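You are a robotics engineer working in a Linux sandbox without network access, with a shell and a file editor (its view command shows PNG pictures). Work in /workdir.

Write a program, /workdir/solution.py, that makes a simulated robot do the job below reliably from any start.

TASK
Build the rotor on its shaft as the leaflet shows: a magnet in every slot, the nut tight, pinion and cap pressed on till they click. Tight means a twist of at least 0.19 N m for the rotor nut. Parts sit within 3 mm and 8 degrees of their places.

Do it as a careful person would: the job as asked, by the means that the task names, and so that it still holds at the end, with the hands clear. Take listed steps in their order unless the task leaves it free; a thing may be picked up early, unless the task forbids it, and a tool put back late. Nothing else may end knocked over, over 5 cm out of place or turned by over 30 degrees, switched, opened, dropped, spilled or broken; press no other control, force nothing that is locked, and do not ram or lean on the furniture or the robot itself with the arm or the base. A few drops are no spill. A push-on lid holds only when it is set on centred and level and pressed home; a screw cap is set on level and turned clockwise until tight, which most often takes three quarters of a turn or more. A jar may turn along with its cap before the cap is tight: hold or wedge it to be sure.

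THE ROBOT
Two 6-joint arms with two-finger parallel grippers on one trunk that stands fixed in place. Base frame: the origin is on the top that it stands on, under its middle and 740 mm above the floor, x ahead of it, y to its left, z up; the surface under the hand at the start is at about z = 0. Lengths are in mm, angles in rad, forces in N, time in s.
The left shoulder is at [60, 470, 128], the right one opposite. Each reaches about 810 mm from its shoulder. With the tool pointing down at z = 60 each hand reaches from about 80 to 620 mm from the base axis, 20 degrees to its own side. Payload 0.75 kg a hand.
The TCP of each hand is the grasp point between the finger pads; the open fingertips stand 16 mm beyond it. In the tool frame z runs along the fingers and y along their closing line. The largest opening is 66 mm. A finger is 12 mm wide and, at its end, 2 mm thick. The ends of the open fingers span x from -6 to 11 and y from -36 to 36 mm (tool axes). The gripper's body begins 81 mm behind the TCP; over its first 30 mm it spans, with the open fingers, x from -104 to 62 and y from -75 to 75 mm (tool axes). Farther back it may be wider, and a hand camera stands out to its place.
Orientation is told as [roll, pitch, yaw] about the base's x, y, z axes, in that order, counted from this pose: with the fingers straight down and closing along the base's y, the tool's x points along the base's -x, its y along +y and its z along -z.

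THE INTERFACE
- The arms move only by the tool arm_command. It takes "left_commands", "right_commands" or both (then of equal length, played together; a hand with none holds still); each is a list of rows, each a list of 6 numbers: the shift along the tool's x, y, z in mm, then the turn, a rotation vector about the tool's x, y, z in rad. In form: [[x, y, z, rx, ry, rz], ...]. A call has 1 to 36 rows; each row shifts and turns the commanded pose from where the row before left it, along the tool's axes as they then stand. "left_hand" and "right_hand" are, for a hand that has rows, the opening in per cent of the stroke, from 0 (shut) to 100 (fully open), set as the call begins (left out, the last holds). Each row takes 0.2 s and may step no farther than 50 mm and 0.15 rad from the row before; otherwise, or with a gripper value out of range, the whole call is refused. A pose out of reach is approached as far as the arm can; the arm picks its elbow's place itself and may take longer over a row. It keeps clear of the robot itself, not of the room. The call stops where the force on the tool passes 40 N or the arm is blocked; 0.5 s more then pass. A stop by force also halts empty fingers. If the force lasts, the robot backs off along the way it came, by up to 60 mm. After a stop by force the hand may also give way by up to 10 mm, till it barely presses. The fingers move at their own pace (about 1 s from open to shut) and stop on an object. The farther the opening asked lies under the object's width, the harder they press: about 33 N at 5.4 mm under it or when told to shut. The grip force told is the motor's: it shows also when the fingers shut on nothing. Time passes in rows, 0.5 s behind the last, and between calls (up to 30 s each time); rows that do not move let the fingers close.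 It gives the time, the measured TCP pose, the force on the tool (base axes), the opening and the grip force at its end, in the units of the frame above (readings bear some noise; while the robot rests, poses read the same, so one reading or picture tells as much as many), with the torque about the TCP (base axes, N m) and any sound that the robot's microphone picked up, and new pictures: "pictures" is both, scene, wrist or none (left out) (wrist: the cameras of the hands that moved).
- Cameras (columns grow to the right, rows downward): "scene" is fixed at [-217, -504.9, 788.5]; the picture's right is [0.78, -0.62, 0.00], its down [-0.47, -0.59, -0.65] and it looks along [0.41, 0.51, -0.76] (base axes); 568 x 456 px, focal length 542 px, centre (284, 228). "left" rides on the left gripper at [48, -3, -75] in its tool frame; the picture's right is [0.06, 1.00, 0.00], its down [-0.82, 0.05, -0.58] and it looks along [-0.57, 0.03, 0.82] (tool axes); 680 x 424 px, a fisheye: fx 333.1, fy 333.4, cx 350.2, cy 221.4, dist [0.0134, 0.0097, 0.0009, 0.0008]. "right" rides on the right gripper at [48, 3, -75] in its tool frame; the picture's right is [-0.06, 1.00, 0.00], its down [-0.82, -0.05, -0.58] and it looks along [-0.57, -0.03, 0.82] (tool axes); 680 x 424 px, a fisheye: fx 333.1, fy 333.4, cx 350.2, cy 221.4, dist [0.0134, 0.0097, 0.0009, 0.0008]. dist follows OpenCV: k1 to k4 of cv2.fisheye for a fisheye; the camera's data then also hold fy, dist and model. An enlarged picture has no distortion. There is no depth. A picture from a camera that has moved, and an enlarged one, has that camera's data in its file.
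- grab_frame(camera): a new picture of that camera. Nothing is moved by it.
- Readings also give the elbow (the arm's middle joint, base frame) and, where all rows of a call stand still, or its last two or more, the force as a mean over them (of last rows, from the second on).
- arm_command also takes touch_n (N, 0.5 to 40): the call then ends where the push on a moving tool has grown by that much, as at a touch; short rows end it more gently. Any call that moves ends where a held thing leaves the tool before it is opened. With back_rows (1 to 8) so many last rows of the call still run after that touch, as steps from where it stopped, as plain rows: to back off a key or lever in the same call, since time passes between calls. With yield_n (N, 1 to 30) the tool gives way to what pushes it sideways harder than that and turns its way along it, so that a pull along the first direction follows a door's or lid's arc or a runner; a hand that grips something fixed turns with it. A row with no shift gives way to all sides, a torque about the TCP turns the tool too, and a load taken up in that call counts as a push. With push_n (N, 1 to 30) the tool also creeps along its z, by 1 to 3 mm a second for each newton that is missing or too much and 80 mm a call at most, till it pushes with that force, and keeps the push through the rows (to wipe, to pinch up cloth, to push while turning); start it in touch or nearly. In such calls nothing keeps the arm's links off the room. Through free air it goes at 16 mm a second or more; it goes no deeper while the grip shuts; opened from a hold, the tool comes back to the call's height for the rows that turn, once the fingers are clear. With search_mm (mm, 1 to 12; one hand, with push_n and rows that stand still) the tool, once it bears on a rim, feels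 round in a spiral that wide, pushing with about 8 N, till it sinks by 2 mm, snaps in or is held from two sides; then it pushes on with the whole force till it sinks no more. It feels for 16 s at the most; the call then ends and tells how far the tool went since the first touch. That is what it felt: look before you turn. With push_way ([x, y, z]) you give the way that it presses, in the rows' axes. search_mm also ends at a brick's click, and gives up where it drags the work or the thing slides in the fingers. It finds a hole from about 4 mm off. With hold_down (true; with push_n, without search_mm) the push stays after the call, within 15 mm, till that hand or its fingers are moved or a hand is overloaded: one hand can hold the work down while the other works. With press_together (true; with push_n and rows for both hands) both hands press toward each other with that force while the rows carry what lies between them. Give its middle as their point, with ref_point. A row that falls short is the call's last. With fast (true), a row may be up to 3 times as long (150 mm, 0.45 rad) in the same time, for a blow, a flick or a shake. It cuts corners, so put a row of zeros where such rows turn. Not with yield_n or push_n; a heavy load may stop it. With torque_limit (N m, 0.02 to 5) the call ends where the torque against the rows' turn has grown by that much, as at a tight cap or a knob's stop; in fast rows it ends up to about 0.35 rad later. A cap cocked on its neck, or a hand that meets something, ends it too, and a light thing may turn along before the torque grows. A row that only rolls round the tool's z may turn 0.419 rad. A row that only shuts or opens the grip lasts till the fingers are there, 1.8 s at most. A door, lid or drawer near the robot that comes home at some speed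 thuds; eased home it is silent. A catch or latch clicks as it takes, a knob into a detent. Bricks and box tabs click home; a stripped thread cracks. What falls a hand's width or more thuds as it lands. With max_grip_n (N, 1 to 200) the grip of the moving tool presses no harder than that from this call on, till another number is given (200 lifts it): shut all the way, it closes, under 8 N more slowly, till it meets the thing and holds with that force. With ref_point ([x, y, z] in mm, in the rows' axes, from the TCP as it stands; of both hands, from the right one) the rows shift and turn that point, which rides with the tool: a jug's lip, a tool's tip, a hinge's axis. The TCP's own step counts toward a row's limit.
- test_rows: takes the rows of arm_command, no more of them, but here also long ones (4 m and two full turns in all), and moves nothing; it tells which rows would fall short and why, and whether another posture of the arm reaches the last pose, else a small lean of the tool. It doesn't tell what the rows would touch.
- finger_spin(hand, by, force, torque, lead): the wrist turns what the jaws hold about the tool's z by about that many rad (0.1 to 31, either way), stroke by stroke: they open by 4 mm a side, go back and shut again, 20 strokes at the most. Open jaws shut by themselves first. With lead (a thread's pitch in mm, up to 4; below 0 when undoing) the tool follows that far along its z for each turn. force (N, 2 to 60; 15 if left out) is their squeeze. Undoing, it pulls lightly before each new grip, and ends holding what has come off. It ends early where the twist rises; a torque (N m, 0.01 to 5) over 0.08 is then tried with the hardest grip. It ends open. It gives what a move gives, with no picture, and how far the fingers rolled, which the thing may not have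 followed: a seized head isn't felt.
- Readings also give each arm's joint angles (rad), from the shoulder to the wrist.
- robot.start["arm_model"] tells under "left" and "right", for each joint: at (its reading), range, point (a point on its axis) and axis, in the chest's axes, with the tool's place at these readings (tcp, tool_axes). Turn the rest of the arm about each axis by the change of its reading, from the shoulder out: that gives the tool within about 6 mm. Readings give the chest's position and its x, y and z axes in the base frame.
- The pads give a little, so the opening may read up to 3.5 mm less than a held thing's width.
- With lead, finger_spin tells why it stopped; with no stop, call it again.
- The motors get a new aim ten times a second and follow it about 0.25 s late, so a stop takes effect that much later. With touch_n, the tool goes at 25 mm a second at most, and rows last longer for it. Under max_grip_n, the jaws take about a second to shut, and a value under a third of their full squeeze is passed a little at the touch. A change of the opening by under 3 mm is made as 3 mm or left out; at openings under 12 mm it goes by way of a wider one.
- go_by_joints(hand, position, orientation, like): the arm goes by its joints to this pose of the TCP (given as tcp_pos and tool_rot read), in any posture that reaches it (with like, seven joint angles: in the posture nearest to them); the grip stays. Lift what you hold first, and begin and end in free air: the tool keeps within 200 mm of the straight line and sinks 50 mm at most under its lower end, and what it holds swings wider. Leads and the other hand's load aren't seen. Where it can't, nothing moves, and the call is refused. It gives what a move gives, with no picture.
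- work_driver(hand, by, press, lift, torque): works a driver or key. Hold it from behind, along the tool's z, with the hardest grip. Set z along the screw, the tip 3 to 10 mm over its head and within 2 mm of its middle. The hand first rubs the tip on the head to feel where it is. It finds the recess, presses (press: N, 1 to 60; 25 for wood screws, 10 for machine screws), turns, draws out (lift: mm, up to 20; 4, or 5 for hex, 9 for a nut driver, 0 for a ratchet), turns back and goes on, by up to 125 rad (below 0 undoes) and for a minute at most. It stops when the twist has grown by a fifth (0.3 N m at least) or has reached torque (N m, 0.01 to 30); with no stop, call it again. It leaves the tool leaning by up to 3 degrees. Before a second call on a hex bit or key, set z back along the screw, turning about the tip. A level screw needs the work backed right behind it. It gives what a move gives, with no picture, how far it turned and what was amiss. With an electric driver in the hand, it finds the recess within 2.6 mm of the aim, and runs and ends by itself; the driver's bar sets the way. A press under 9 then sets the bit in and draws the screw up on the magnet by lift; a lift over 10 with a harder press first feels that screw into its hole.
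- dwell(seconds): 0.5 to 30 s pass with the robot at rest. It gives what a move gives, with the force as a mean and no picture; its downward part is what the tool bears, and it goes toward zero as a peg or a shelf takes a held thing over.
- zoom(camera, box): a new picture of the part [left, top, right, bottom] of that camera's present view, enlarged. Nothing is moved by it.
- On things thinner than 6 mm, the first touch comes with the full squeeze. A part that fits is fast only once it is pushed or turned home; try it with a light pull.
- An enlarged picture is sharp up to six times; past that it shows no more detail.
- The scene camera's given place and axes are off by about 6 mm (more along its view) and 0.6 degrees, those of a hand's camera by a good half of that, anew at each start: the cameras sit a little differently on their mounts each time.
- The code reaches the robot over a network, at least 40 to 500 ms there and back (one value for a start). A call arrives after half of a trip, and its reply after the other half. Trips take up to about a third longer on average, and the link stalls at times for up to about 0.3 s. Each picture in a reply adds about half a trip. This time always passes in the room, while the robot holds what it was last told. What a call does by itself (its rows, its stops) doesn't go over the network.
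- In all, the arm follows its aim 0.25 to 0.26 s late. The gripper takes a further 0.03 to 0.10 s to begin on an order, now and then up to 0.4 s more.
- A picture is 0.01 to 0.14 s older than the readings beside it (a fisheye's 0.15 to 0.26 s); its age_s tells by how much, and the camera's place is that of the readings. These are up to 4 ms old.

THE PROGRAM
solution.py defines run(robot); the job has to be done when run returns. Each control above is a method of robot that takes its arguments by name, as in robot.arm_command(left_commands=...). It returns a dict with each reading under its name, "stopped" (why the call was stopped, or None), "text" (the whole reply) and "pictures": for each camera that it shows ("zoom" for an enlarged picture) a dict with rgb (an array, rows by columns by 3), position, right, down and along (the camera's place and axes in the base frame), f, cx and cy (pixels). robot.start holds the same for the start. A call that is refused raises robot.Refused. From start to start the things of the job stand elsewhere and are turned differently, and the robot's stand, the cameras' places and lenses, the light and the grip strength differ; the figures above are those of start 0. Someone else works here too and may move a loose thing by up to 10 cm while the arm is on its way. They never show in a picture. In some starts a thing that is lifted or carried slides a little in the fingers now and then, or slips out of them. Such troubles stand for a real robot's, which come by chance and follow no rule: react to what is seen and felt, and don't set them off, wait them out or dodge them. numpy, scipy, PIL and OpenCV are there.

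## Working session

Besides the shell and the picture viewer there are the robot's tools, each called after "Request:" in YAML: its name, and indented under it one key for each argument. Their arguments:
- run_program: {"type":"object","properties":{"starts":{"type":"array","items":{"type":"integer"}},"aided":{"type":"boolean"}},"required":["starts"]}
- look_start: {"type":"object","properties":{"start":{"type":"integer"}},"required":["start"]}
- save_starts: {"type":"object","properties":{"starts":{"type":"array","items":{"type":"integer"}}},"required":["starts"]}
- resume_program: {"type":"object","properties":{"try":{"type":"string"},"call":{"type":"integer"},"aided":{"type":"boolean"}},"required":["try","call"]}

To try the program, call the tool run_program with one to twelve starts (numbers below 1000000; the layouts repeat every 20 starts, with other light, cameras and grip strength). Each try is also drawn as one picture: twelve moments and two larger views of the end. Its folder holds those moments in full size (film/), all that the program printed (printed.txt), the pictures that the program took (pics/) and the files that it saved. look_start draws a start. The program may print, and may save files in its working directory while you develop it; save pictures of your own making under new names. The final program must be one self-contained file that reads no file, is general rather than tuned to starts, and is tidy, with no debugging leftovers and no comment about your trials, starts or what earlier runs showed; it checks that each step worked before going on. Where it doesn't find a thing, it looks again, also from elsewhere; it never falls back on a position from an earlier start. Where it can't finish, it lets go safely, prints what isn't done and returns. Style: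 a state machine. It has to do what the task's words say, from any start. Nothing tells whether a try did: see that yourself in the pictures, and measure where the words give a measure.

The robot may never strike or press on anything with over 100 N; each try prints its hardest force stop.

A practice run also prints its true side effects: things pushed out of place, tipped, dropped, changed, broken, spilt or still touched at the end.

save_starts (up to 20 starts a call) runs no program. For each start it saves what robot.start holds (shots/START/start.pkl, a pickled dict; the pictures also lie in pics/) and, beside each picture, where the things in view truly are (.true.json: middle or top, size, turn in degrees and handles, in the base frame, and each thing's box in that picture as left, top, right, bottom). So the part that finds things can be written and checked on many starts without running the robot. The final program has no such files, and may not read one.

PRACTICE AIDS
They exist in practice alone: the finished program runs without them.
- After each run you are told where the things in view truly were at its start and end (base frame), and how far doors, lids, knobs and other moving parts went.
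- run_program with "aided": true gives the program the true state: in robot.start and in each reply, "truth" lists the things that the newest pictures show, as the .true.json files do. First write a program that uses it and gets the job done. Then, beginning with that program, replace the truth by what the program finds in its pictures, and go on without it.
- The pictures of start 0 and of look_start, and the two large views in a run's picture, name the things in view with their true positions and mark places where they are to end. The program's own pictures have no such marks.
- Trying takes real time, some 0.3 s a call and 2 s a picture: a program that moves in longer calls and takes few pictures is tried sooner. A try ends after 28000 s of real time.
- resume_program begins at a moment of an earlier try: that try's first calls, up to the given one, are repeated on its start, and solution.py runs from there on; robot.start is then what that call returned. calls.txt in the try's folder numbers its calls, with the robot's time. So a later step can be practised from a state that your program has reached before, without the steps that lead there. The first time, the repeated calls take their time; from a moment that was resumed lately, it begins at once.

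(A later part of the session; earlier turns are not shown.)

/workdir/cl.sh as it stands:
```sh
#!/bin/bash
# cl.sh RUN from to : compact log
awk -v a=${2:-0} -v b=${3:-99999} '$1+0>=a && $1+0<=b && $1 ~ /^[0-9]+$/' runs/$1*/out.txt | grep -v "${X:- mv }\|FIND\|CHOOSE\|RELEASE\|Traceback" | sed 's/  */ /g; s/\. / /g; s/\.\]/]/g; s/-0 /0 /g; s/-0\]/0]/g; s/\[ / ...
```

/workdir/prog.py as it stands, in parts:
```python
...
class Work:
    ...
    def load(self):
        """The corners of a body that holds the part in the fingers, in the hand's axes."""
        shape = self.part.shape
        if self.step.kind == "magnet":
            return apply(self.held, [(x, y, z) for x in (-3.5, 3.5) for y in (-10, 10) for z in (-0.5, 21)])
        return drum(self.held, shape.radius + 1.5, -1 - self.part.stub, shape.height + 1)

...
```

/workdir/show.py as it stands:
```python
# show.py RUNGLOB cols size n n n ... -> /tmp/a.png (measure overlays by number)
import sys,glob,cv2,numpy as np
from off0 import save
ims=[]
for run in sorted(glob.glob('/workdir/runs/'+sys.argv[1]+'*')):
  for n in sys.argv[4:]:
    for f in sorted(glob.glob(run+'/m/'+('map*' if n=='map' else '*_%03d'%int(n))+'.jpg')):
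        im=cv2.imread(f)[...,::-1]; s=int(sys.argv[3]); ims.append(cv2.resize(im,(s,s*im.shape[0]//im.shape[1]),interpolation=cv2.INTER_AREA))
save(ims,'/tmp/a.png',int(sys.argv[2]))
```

View /tmp/b.png

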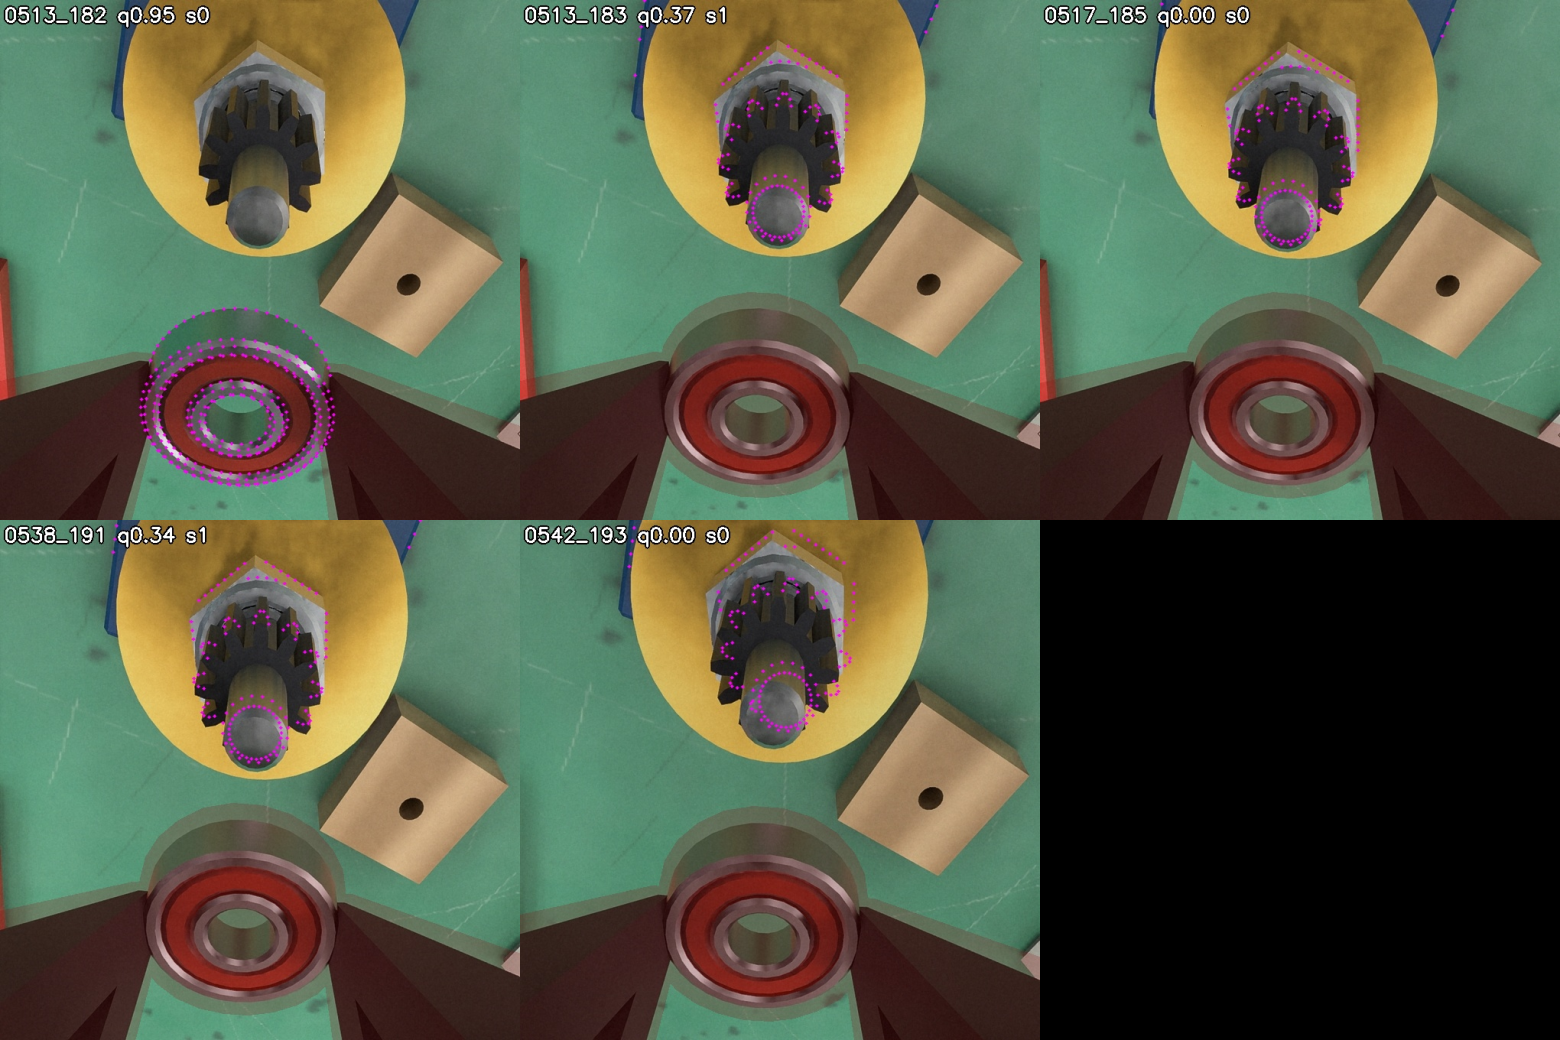

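View /tmp/a.png

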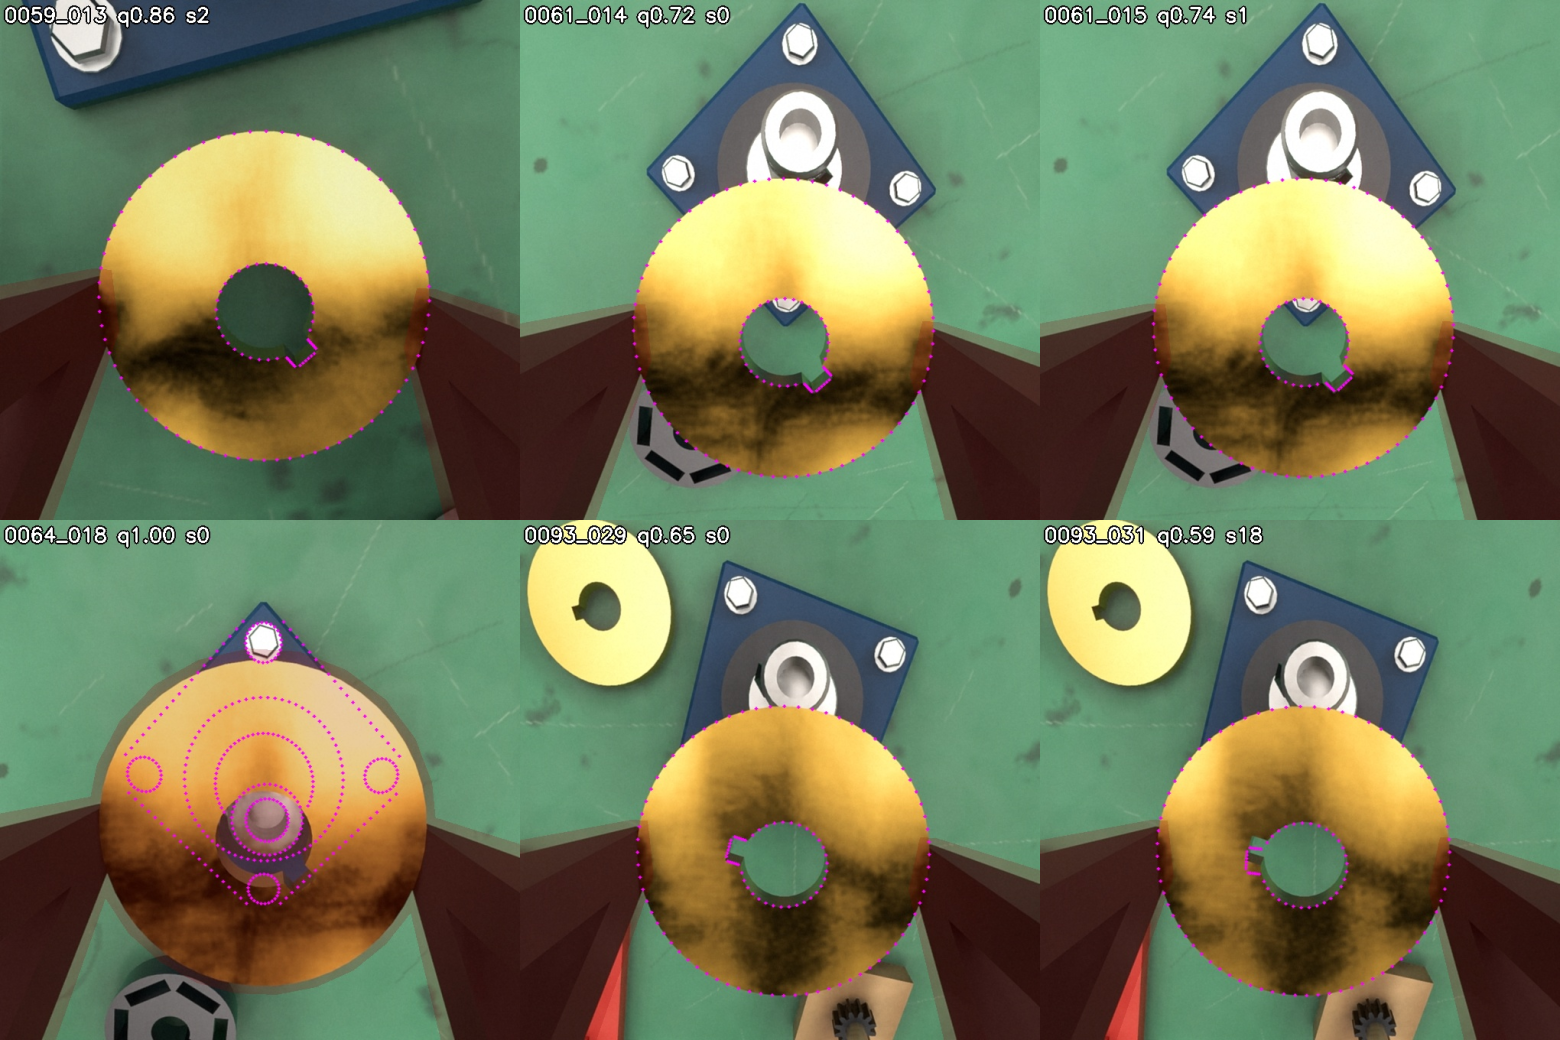

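```bash
cd /workdir && cat src/c_shapes.py rec.py; cat devrun.py
```

```text
# ---------------------------------------------------------------- the parts' edges
# An edge point is a row: its place, its direction, the side that is known to be the brighter one, and
# the side from which alone it shows (+1 left, -1 right, 0 either). Outlines have their inside on the left.

def arc(radius, z, bright=0, centre=(0, 0), count=None):
    count = count or int(np.clip(radius * 4, 20, 72))
    angle = 2 * np.pi * (np.arange(count) + 0.5) / count
    c, s, one = np.cos(angle), np.sin(angle), np.ones(count)
    return np.c_[centre[0] + radius * c, centre[1] + radius * s, z * one, -s, c, 0 * one, bright * one, 0 * one]


def stroke(a, b, bright=0, count=8):
    a, b = np.array(a, float), np.array(b, float)
    t = 0.1 + 0.8 * (np.arange(count) + 0.5) / count
    return np.c_[a + t[:, None] * (b - a), np.tile(np.r_[(b - a) / norm(b - a), bright, 0], (count, 1))]


def outline(corners, z, bright=0, counts=(8,), closed=True):
    ends = list(zip(corners, [*corners[1:], corners[0]]))[:None if closed else -1]
    return np.vstack([stroke((*a, z), (*b, z), bright, counts[i % len(counts)]) for i, (a, b) in enumerate(ends)])


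def oblong(half_x, half_y, z, bright=0, counts=(8,)):
    corners = [(half_x, -half_y), (half_x, half_y), (-half_x, half_y), (-half_x, -half_y)]
    return outline(corners, z, bright, counts)


def moved(pose, edges):
    return np.c_[apply(pose, edges[:, :3]), edges[:, 3:6] @ pose[:3, :3].T, edges[:, 6:]]


def seen_from(side, edges):
    return np.c_[edges[:, :7], np.full(len(edges), side)]


def around(edges, count, first=0.0):
    return np.vstack([moved(upright(0, 0, 0, first + 2 * np.pi * i / count), edges) for i in range(count)])


def keyed_bore(z):
    bore = arc(8.3, z, -1)
    keyway = outline([(7.93, -2.45), (11.05, -2.45), (11.05, 2.45), (7.93, 2.45)], z, -1, (6,), closed=False)
    return np.vstack([bore[bore[:, 0] < 7.7], keyway])


class Shape:
    """A part as the camera sees it. Its origin is the middle of its underside.

    face: the edges of one level face, by which it is found; others: further edges;
    posts: upright cylinders (radius, foot, top) that hide edges; period: the turn that maps it on itself;
    grain: how close its edges lie to each other.
    """

    def __init__(self, radius, height, period, face, others=(), posts=(), grain=1.2):
        self.radius, self.height, self.period, self.posts, self.grain = radius, height, period, posts, grain
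        self.face = np.vstack(face)
        self.edges = np.vstack([self.face, *others])
        self.level = float(np.median(self.face[:, 2]))

    def shown(self, edges, eye):
        """Those of the edges that show from a place."""
        points = edges[:, :3]
        ray = eye - points
        hidden = (edges[:, 3] * ray[:, 1] - edges[:, 4] * ray[:, 0]) * edges[:, 7] < 0
        for radius, foot, top in self.posts:
            enter = np.maximum((foot - points[:, 2]) / ray[:, 2], 0)
            leave = (top - 0.05 - points[:, 2]) / ray[:, 2]
            nearest = -(points[:, :2] * ray[:, :2]).sum(1) / (ray[:, :2] ** 2).sum(1)
            t = np.clip(nearest, enter, np.maximum(enter, leave))
            hidden |= (leave > enter) & (np.hypot(*(points[:, :2] + t[:, None] * ray[:, :2]).T) < radius)
        return edges[~hidden]

    def within(self, posts, edges=()):
        """The same shape among more things that hide it, and with their edges."""
        return Shape(self.radius, self.height, self.period, [self.face], [self.edges[len(self.face):], *edges],
                     [*self.posts, *posts], self.grain)


COLLAR, STACK_TOP, SHAFT_TOP = 46.0, 102.0, 114.6
SLOT_RADIUS, SLOT_ANGLES = 21.0, np.radians(30 + 60 * np.arange(6))
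GEAR_HEIGHT, JOURNAL_TOP = 14.0, 32.0

HEXAGON = [(13.86 * np.cos(a), 13.86 * np.sin(a)) for a in np.radians(60 * np.arange(6))]
PLATE = [seen_from(1, oblong(42, 42, 6.4, counts=(20,))), seen_from(-1, oblong(42, 42, 1.4, counts=(20,))),
         around(arc(6.35, 8.9, 1, (32, 32)), 4)]
SHAFT_END = [arc(7, SHAFT_TOP, count=40), arc(4.2, SHAFT_TOP, -1, count=32)]
KEY = np.vstack([stroke((10, y, 50), (10, y, 98), count=10) for y in (-1, 1)])
SLOTS = around(moved(frame((SLOT_RADIUS, 0, 0)), oblong(2.95, 9.45, 20, -1, (8, 3))), 6, SLOT_ANGLES[0])
TEETH = around(outline([(8.2, -1.35), (10.5, -0.7), (10.5, 0.7), (8.2, 1.35)], GEAR_HEIGHT, 0, (2,), False), 12)

FIXTURE = Shape(59, SHAFT_TOP, np.pi / 2, PLATE, [arc(26, 39.9), arc(15.5, COLLAR, 1), *SHAFT_END],
                [(25.9, 0, 39.9), (15.4, 40, COLLAR), (9, COLLAR, 102), (8.1, 102, SHAFT_TOP - 1)])
STACK = Shape(28, STACK_TOP, 0, [arc(28, STACK_TOP)])
RING = Shape(28, 8, 2 * np.pi, [arc(28, 8), keyed_bore(8)])
CORE = Shape(28, 20, 2 * np.pi, [arc(28, 20), keyed_bore(20), SLOTS])
NUT = Shape(14, 10.2, np.pi / 3, [outline(HEXAGON, 9.2), arc(8.23, 9.2, -1)], [arc(9.25, 10.2), arc(11, 10.2)])
BEARING = Shape(15, 9, 0, [arc(14.92, 8.3), arc(12.22, 8.3), arc(7.8, 8.3), arc(5.11, 8.3)],
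                [*(arc(radius, 9) for radius in (14.24, 12.89, 7.13, 5.79)), seen_from(-1, arc(14.92, 0.65))], grain=0.3)
CAP = Shape(8.5, 15, 0, [arc(8.5, 13.5), arc(7, 15)])
MAGNET_FACE = oblong(1.8, 8.3, 20, 0, (16, 10))
MAGNET_FACE[MAGNET_FACE[:, 3] != 0, 6] = 1  # between fingers or in a slot, the chamfers at the ends are dark
MAGNET = Shape(10, 20, np.pi, [MAGNET_FACE, seen_from(-1, oblong(2.5, 9, 19.3, 0, (16, 6)))],
               [seen_from(-1, oblong(2.5, 9, 0.7, 0, (24, 6)))], grain=0.3)
SUNK_MAGNET = Shape(10, 20, np.pi, [MAGNET_FACE], grain=0.3)
LOOSE_MAGNET = Shape(10, 20, np.pi, [oblong(1.8, 8.3, 20, 0, (16, 6)), oblong(2.5, 9, 19.3, 0, (16, 6))], grain=0.3)
PINION = Shape(10.5, JOURNAL_TOP, np.pi / 6, [TEETH], [arc(3.8, JOURNAL_TOP, count=32), arc(4.8, JOURNAL_TOP - 1)],
               [(5, GEAR_HEIGHT, JOURNAL_TOP - 1)])


def fingers(opening):
    """The outline of the fingertips, in the hand's axes."""
    y = opening / 2
    corners = [(-11.2, y + 7.85, 14), (-8.4, y + 1.55, 0), (-8.4, y, 0), (1.7, y, 0), (6.0, y + 1.1, 14)]
    one = np.vstack([stroke(a, b, -1, count) for a, b, count in zip(corners, corners[1:], (10, 4, 12, 10))])
    shape = Shape(10, 0, 0, [one, one * [1, -1, 1, 1, -1, 1, -1, 1]])
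    shape.level = 0.0
    return shape


def finger_bodies(opening):
    """For each finger the corners of a convex body that holds it, with a margin."""
    y = opening / 2
    one = np.array([(x, y + dy, z) for xs, ys, z in (((-9.4, 2.7), (-0.7, 2.5), -0.7), ((-24, 26), (4, 34), 66))
                    for x in xs for dy in ys])
    return one, one * [1, -1, 1]
# offline: saved measurements
import sys,pickle,glob,time; sys.path.insert(0,'/workdir')
import subprocess
from prog import *
import prog
from off0 import save
from devrun import overlay
np.set_printoptions(suppress=True, precision=2, linewidth=200)
def rec(f):
    d=pickle.load(open(f,'rb')); p=Picture.__new__(Picture); p.__dict__.update(d['pic']); p.rgb=cv2.imdecode(d['png'],1); p.clear=cv2.imdecode(d['clear'],0)
    p.smooth=cv2.GaussianBlur(p.rgb.astype(np.float32),(0,0),0.9); d['p']=p; d['f']=f
    e=Eye.__new__(Eye); e.chain=d['chain']; e.side=d['side']; e.joints=p.joints; e.width=d['width']; e.__dict__.update({k:v.copy() for k,v in d['state'].items()}); d['e']=e
    return d
def recs(run,*ns,base=None,radius=None,height=None):
    for f in sorted(glob.glob('/workdir/runs/%s*/m/*.pkl'%run)):
        if ns and int(f[-7:-4]) not in ns: continue
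        if base or radius or height:
            d=pickle.load(open(f,'rb'))
            if (base and d['base']!=base) or (radius and d['shape'].radius!=radius) or (height and d['shape'].height!=height): continue
        yield rec(f)
def bundle(items,build,params,slacks=(1.0,0.5,0.3),prior=None):
    """items: dicts with p,pose; build(params,item)->(list of edge arrays, posts)"""
    from scipy.optimize import least_squares
    names=list(params); x=np.array([params[k] for k in names],float); poses=[d['pose'] for d in items]
    for slack in slacks:
        obs=[]
        for d,T in zip(items,poses):
            G,posts=build(dict(zip(names,x)),d); E=np.vstack(G); gid=np.concatenate([[i]*len(g) for i,g in enumerate(G)])
            sh=Shape(1,1,0,[E],posts=posts); E2=sh.shown(np.c_[E,np.arange(len(E))],inv(T)[:3,3]); idx=E2[:,8].astype(int); p=d['p']
            px=p.project(apply(T,E2[:,:3])); al=p.project(apply(T,E2[:,:3]+.1*E2[:,3:6]))-px; n=al[:,::-1]*[1,-1]/np.linalg.norm(al,axis=1,keepdims=True)
            sc=p.focal[0]/apply(T,E2[:,:3])[:,2]; reach=np.maximum(slack*sc,1.5)
            use=p.sees(px[:,None]+(reach+2)[:,None,None]*n[:,None]*np.array([[-1],[1]])).all(1)
            off,found=edge_offsets(p,px[use],n[use],E2[use,6],reach[use])
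            obs.append((idx[use][found],(px[use]+off[:,None]*n[use])[found],n[use][found],sc[use][found],gid[idx[use]],found))
        def res(v,split=False):
            R=[]
            for i,(d,T,(idx,px,n,sc,_,_)) in enumerate(zip(items,poses,obs)):
                E=np.vstack(build(dict(zip(names,v[:len(x)])),d)[0]); w=v[len(x)+6*i:len(x)+6*i+6]
                R.append(((px-d['p'].project(apply(T@nudge(w),E[idx,:3])))*n).sum(1)/sc)
            if split: return R
            if prior: R+=[between(d['pose'],T@nudge(v[len(x)+6*i:len(x)+6*i+6]))/prior*0.1 for i,(d,T) in enumerate(zip(items,poses))]
            return np.concatenate(R+[(v[:len(x)]-x)*0.01])
        v0=np.r_[x,np.zeros(6*len(items))]; N=[len(o[0]) for o in obs]; S=np.zeros((len(res(v0)),len(v0)),bool); S[:,:len(x)]=1; a=0
        for i,n in enumerate(N): S[a:a+n,len(x)+6*i:len(x)+6*i+6]=1; a+=n
        if prior:
            for i in range(len(N)): S[a:a+6,len(x)+6*i:len(x)+6*i+6]=1; a+=6
        from scipy.optimize._numdiff import approx_derivative,group_columns
        g=group_columns(S); v=v0
        for it in range(5):
            r=res(v); J=approx_derivative(res,v,method='2-point',abs_step=1e-5,sparsity=(S,g)).toarray(); w=1/(1+(r/(0.25*slack))**2); w[sum(N):]=1
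            H=(J.T*w)@J; v=v-np.linalg.solve(H,J.T@(w*r))
        R=res(v,True); x=v[:len(x)]; poses=[T@nudge(v[len(x)+6*i:len(x)+6*i+6]) for i,T in enumerate(poses)]
    sd=np.sqrt(np.diag(np.linalg.inv(H)))[:len(x)]*0.08
    print(' '.join('%s=%.2f(%.2f)'%t for t in zip(names,x,sd)))
    gid=np.concatenate([o[4] for o in obs]); fo=np.concatenate([o[5] for o in obs]); R=np.concatenate(R)
    print(' | '.join('g%d n%d f%.2f ok%.2f'%(g,(gid==g).sum(),fo[gid==g].mean(),(np.abs(R[gid[fo]==g])<.12).sum()/(gid==g).sum()) for g in np.unique(gid)))
    return dict(zip(names,x)),poses
_F=prog.Fit; FITS=[]
def _Fit(*a): f=_F(*a); FITS.append(f); return f
prog.Fit=_Fit
def redo(d,shape=None,own=None,*a,place=None,**k):
    FITS.clear(); e=d['e']; e.__dict__.update({k:v.copy() for k,v in d['state'].items()}); h=e.hand()
    r=e.measure(d['p'],shape or d['shape'],d['base'],d['place'] if place is None else place,d['own'] if own is None else own,*(a or d['a']),**(k or d['k']))
    f=max(FITS,key=lambda f:f.quality-0.005*f.surprise); f.move=between(h,e.hand()); f.result=r; return f
# dev-only harness: logs, overlays, checkpoints
import sys,os,pickle,json,time,glob,traceback,io,re
import numpy as np,cv2
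import prog as P
np.set_printoptions(suppress=True, precision=2, linewidth=200)
CFG=json.load(open('/workdir/cfg.json'))
class Proxy:
    def __init__(s,robot): s._r=robot; s.start=robot.start; s.Refused=robot.Refused; s.n=0; s.L=[]; s.clock=0
    def __getattr__(s,name):
        if name.startswith('_'): raise AttributeError(name)
        f=getattr(s._r,name)
        def g(**k):
            try: r=f(**k)
            except s.Refused as e: log('REFUSED',name,str(e)[:300]); raise
            s.n+=1; s.clock=r.get('clock',s.clock)
            s.L.append((s.n,name,k,{a:b for a,b in r.items() if a!='pictures'}))
            extra=[l for l in r['text'].split('\n') if not re.match(r'(clock|left_|right_|chest |stops so far|(left|right) joints allow)',l) and l.strip()]
            if name not in('zoom','grab_frame') and (extra or r['stopped']): log('  TEXT',name,r['stopped'],' | '.join(extra)[:500])
            return r
        return g
R=None;OUT=None
def log(*a): print('%4d %6.1f'%(R.n,R.clock),*a,file=OUT,flush=True)
def overlay(pic,shape,pose,text):
    im=pic.rgb.copy(); im[pic.clear==0]=(im[pic.clear==0]*0.8+[30,0,0]).astype(np.uint8)
    e=shape.shown(shape.edges,P.inv(pose)[:3,3])
    for u in pic.project(P.apply(pose,e[:,:3])):
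        if np.abs(u).max()<3000: cv2.circle(im,tuple(np.round(u*16).astype(int).tolist()),26,(255,0,255),-1,cv2.LINE_AA,4)
    cv2.putText(im,text,(5,28),0,0.85,(0,0,0),5); cv2.putText(im,text,(5,28),0,0.85,(255,255,255),2)
    return im
class Pk(pickle.Pickler):
    def persistent_id(s,o): return 'robot' if o is R else None
class Up(pickle.Unpickler):
    def persistent_load(s,i): return R
def patch():
    os.makedirs('m',exist_ok=True); os.makedirs('ck',exist_ok=True)
    m0=P.Eye.measure; F0=P.Fit; last=[]; cnt=[0]
    def Fit(*a): f=F0(*a); last.append(f); return f
    P.Fit=Fit
    def measure(s,pic,shape,base,place,own,*a,**k):
        h0=s.hand(); fx=s.fixture.copy(); state={x:np.copy(getattr(s,x)) for x in('offsets','mount','fixture','doubt')}
        last.clear(); r=m0(s,pic,shape,base,place,own,*a,**k); f=max(last,key=lambda f:f.quality-0.005*f.surprise); cnt[0]+=1
        sur=f.surprise; d=P.between(P.inv(fx)@h0,P.inv(s.fixture)@s.hand())
        name='%04d_%03d'%(R.n,cnt[0])
        log('  see',name[5:],s.side[0],base,'r%g'%shape.radius,'q%.2f v%.2f s%.0f'%(f.quality,f.seen,sur),'FAIL' if r is None else 'hand%s own%s'%(np.r_[d[:3],d[3:]*1e3].round(1),np.r_[(r-place)[:3,3],P.rotvec(r[:3,:3]@place[:3,:3].T)*1e3].round(1)))
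        cv2.imwrite('m/%s.jpg'%name,overlay(pic,shape,f.pose,'%s q%.2f s%.0f'%(name,f.quality,sur))[...,::-1])
        d={x:y for x,y in pic.__dict__.items() if x not in('smooth','rgb','clear')}
        pickle.dump(dict(pic=d,png=cv2.imencode('.png',pic.rgb)[1],clear=cv2.imencode('.png',pic.clear)[1],state=state,side=s.side,shape=shape,base=base,place=place,own=own,a=a,k=k,r=r,pose=f.pose,width=s.width,chain=s.chain),open('m/%s.pkl'%name,'wb'))
        return r
    P.Eye.measure=measure
    f0=P.Drive.follow
    def follow(s,path,*a,**k):
        j=s.joints; r=f0(s,path,*a,**k); e=s.joints-path[-1]
        if CFG.get('moves'): log('   mv',s.side[0],len(path),'way',np.sign(np.round(path[-1]-(path[-2] if len(path)>1 else j),4)).astype(int),'miss',(e*1e3).round().astype(int),(s.chain.motion(s.joints)[1]@e)[:3].round(1),'' if r else 'SHORT')
        R.L.append((R.n,'follow',dict(side=s.side,start=j,path=path,end=s.joints,sag=s.more_sag.copy(),play=s.more_play.copy(),weight=s.weight,free=k.get('free',True)),{}))
        return r
    P.Drive.follow=follow
    B0=P.BenchMap.__init__
    def binit(s,*a,**k): B0(s,*a,**k); cv2.imwrite('m/map%04d.jpg'%R.n,np.clip(s.image,0,255).astype(np.uint8)[...,::-1])
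    P.BenchMap.__init__=binit
    T0=P.Trouble.__init__
    def tinit(s,*a):
        T0(s,*a)
        if 'out of reach' not in str(a): log('TROUBLE',*a)
    P.Trouble.__init__=tinit
    for name in P.STATES:
        def wrap(name,f):
            def g(s):
                Pk(open('ck/%04d_%s_%d.pkl'%(R.n,name,s.done),'wb')).dump((name,s))
                if CFG.get('stop') and [name,s.done]==CFG['stop']: log('stop'); return None
                log(name.upper(),s.done,P.STEPS[s.done].kind if s.done<len(P.STEPS) else '')
                try: return f(s)
                finally:
                    for x in('miss','sunk','short','check','note'):
                        if x in s.__dict__: v=s.__dict__.pop(x); log('  =',x,np.round(v,3) if isinstance(v,(float,np.ndarray)) else v)
            return g
        setattr(P.Job,name,wrap(name,getattr(P.Job,name)))
def run(robot):
    global R,OUT
    R=Proxy(robot); OUT=open('out.txt','w'); patch()
    try:
        if CFG.get('resume'):
            f=CFG['resume']; R.n=int(os.path.basename(f)[:4]); state,job=Up(open('/workdir/'+f,'rb')).load()
            for o in (job,*job.arms.values()):
                for k,v in eval(open('/workdir/defaults.txt').read()).items(): o.__dict__.setdefault(k,v)
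            if CFG.get('exec'): exec(open('/workdir/'+CFG['exec']).read(),dict(P.__dict__,job=job,log=log,R=R))
            else: job.run(CFG.get('state') or state)
        else: P.Job(R).run()
    except Exception as e:
        log(traceback.format_exc()[-1200:]); print('crash',repr(e)[:100])
    finally: pickle.dump(R.L,open('log.pkl','wb'))
```

```bash
cd /workdir && X=zzz W=260 ./cl.sh 036_start53 420 502 | grep -v " see " | head -60
```

```text
 420 797.1 = short 0.032
 420 797.1 INSPECT 15 ring
 422 799.0 = check [-0.03 0.17 -0.1 0 0 0 ]
 427 812.2 PICK 16 nut
 428 815.2 TROUBLE the fingers met something beside the nut
 428 815.2 RECOVER 16 nut
 429 816.0 SURVEY 16 nut
 440 846.8 TEXT arm_command None right hand out of reach, approached as far as the arm can: row 21 (row 21: the arm would meet the robot's body; short by 14.0 mm and 0.0 rad)
 440 846.8 TROUBLE the right arm was stopped
 440 846.8 RECOVER 16 nut
 441 847.6 SURVEY 16 nut
 454 874.4 PICK 16 nut
 458 880.9 CARRY 16 nut
 461 889.9 ENTER 16 nut
 467 899.3 = miss [-0.34 0.01]
 467 899.3 = sunk 6.442
 467 899.3 LOWER 16 nut
 467 899.3 = short 6.13
 467 899.3 SCREW 16 nut
 468 901.3 SCREW 16 nut
 476 908.0 TEXT arm_command None right hand out of reach, approached as far as the arm can: row 2 (row 2: joint 6 at its end (1 is at the shoulder); short by 1.0 mm and 0.401 rad)
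 476 908.0 SCREW 16 nut
 479 910.5 TEXT arm_command None right hand out of reach, approached as far as the arm can: row 1 (row 1: joint 6 at its end (1 is at the shoulder); short by 1.0 mm and 0.332 rad)
 485 915.0 TEXT arm_command None right hand out of reach, approached as far as the arm can: row 1 (row 1: joint 6 at its end (1 is at the shoulder); short by 1.0 mm and 0.401 rad)
 485 915.0 SCREW 16 nut
 488 917.5 TEXT arm_command None right hand out of reach, approached as far as the arm can: row 1 (row 1: joint 6 at its end (1 is at the shoulder); short by 1.0 mm and 0.332 rad)
 490 917.5 RECOVER 16 nut
 491 918.6 INSPECT 16 nut
 491 918.6 RECOVER 16 nut
 492 919.4 INSPECT 16 nut
 492 919.4 RECOVER 16 nut
 493 920.1 INSPECT 16 nut
 493 920.1 RECOVER 16 nut
 494 920.9 INSPECT 16 nut
 494 920.9 RECOVER 16 nut
 495 921.7 INSPECT 16 nut
 495 921.7 RECOVER 16 nut
 496 922.5 INSPECT 16 nut
 496 922.5 RECOVER 16 nut
 497 923.2 INSPECT 16 nut
 497 923.2 RECOVER 16 nut
 498 924.0 INSPECT 16 nut
 498 924.0 RECOVER 16 nut
 499 924.8 INSPECT 16 nut
 499 924.8 RECOVER 16 nut
 500 925.5 INSPECT 16 nut
 500 925.5 GIVE_UP 16 nut
 502 927.1 FINISH 16 nut
 502 927.1 TROUBLE there is no way to a pose
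```

```bash
cd /workdir && W=200 ./cl.sh 036_start53 422 480 | grep " see "; python3 - <<'E'
import pickle,numpy as np
np.set_printoptions(suppress=True, precision=2, linewidth=200)
L=pickle.load(open('/workdir/runs/036_start53/log.pkl','rb'))
for n,name,k,r in L:
    if name!='follow' and (423<=n<=429 or 438<=n<=441 or 466<=n<=480) and name not in('zoom','grab_frame'):
        s='right' if 'right_commands' in k or k.get('hand')=='right' else 'left'
        print(n,name,s,len(k.get(s+'_commands',[])),r[s+'_tcp_pos'],r[s+'_tool_rot'],r[s+'_joint angles'],r[s+'_width'])
E
python3 show.py 036_start53 2 700 map
```

```text
 422 799.0 see 163 l fixture r28 q1.00 v1.00 s0 hand[0 0.1 0 0 0 0 ] own[0 0.2 -0.1 2.8 1.9 -0.1]
 425 809.5 see 164 l bench r14 q1.00 v1.00 s0 hand[0.2 -0.4 0.2 -1.5 -0.9 0.2] own[0.4 -3.3 0 -0.3 -0.1 473.9]
 427 812.2 see 165 l bench r14 q1.00 v1.00 s0 hand[0.2 -0.3 0 -0.9 -1.1 0.2] own[-0.4 0.2 0 -0.2 -0.1 1 ]
 452 871.8 see 166 r bench r14 q1.00 v1.00 s0 hand[0.3 -0.3 -0.3 -1.1 -1.5 -0.3] own[0.9 2.9 0 -0.2 -0.1 462.9]
 454 874.4 see 167 r bench r14 q0.99 v1.00 s0 hand[0.1 0 -0.3 0 -0.5 -0.1] own[0.2 0.5 0 -0.1 0 -0.3]
 458 880.9 see 168 r hand r14 q0.94 v0.82 s4 hand[0 0 0 0 0 0] own[0.9 -0.1 -0.3 0.4 4.7 -0.9]
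 461 889.9 see 169 r hand r14 q0.89 v0.82 s0 hand[0 0 0 0 0 0] own[0.1 0 -0.1 0.1 0 1.5]
 461 889.9 see 170 r fixture r59 q0.95 v0.99 s1 hand[0.4 0.2 0.4 -1.7 -2.3 -10 ] own[0 0 0 0 0 0]
 466 896.8 see 171 r hand r14 q0.89 v0.82 s0 hand[0 0 0 0 0 0] own[0 0 0 0.2 0.1 0.2]
 466 896.8 see 172 r fixture r59 q0.89 v0.59 s0 hand[0 -0.1 0.2 0.1 -0.3 -0.8] own[0 0 0 0 0 0]
 472 903.8 see 173 r fixture r28 q1.00 v0.76 s1 hand[1.4 -0.7 0.1 -1.7 -3.8 0.4] own[0 0 0 0.2 0 0 ]
 473 903.8 see 174 r fixture r14 q0.96 v1.00 s0 hand[0 0.1 0 -0.1 0.1 -0.2] own[0.1 0 -0.6 0.5 1.4 -420.9]
 480 910.5 see 175 r fixture r28 q0.98 v0.76 s0 hand[0.1 0.1 -0.1 0 -0.1 -0.3] own[0 0 0 0.2 0.1 0 ]
423 arm_command left 22 [241.7, -17.6, 151.3] [0.025, 0.008, -1.904] [1.223, 0.6, 0.0, 0.941, -0.024, 1.592, -0.682] 39.9
424 arm_command left 22 [267.8, 10.2, 80.6] [-0.002, 0.026, -3.135] [1.157, 0.565, 0.0, 1.237, -0.026, 1.33, -1.972] 39.9
426 arm_command left 10 [268.0, 6.0, 80.3] [-0.012, 0.021, 2.578] [1.157, 0.579, 0.0, 1.216, -0.023, 1.335, -2.543] 39.9
428 arm_command left 11 [269.3, 2.6, 29.6] [-0.002, 0.035, 2.563] [1.157, 0.634, 0.0, 1.297, -0.023, 1.183, -2.553] 39.9
429 go_by_joints left 0 [268.8, 3.5, 29.6] [-0.002, 0.033, 2.565] [1.157, 0.632, 0.0, 1.3, -0.023, 1.183, -2.552] 39.9
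438 arm_command left 18 [231.5, 382.3, 281.2] [0.024, 0.012, -1.551] [0.496, -0.541, 0.0, 1.894, -0.023, 1.775, -1.061] 66.0
439 arm_command right 27 [150.6, -198.2, 150.0] [0.04, 0.01, 1.782] [1.229, -0.182, 0.0, 2.037, 0.03, 1.318, -0.562] 39.9
440 arm_command right 26 [-58.6, -438.4, 117.9] [0.045, 0.011, -3.126] [2.817, -0.764, 0.0, 2.566, 0.04, 1.367, -0.349] 39.9
441 go_by_joints right 0 [-58.5, -438.1, 117.7] [0.045, 0.011, -3.124] [2.815, -0.763, 0.0, 2.566, 0.038, 1.367, -0.351] 39.9
467 arm_command right 9 [201.4, -67.7, 129.4] [0.046, 0.04, 1.311] [1.213, 0.291, 0.0, 1.513, 0.042, 1.382, -0.106] 23.1
468 arm_command right 7 [201.0, -65.4, 129.3] [-0.056, -0.012, -1.466] [1.215, 0.291, 0.0, 1.511, 0.045, 1.372, 2.672] 23.4
469 go_by_joints right 0 [200.9, -65.2, 129.3] [-0.056, -0.012, -1.468] [1.215, 0.291, 0.0, 1.511, 0.045, 1.372, 2.672] 23.1
470 arm_command right 1 [201.0, -65.2, 129.4] [-0.056, -0.012, -1.468] [1.215, 0.291, 0.0, 1.511, 0.045, 1.372, 2.672] 40.2
471 arm_command right 1 [201.2, -65.2, 129.5] [-0.049, -0.026, -1.75] [1.215, 0.291, 0.0, 1.511, 0.045, 1.372, 2.955] 40.2
474 arm_command right 6 [202.8, -65.4, 128.6] [-0.042, 0.0, -1.464] [1.215, 0.284, 0.0, 1.527, 0.038, 1.349, 2.669] 40.2
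475 arm_command right 1 [202.2, -65.1, 128.6] [-0.042, 0.0, -1.464] [1.215, 0.284, 0.0, 1.527, 0.038, 1.349, 2.669] 23.1
476 arm_command right 14 [202.4, -65.2, 128.6] [-0.039, -0.016, -1.848] [1.215, 0.284, 0.0, 1.527, 0.038, 1.351, 3.054] 23.1
477 go_by_joints right 0 [202.4, -65.3, 128.6] [-0.039, -0.016, -1.848] [1.215, 0.284, 0.0, 1.525, 0.038, 1.351, 3.054] 23.1
478 arm_command right 1 [202.4, -65.2, 128.6] [-0.039, -0.016, -1.848] [1.215, 0.284, 0.0, 1.525, 0.038, 1.351, 3.054] 40.2
479 arm_command right 2 [202.4, -65.2, 128.7] [-0.039, -0.016, -1.852] [1.215, 0.284, 0.0, 1.525, 0.038, 1.351, 3.058] 40.2
```

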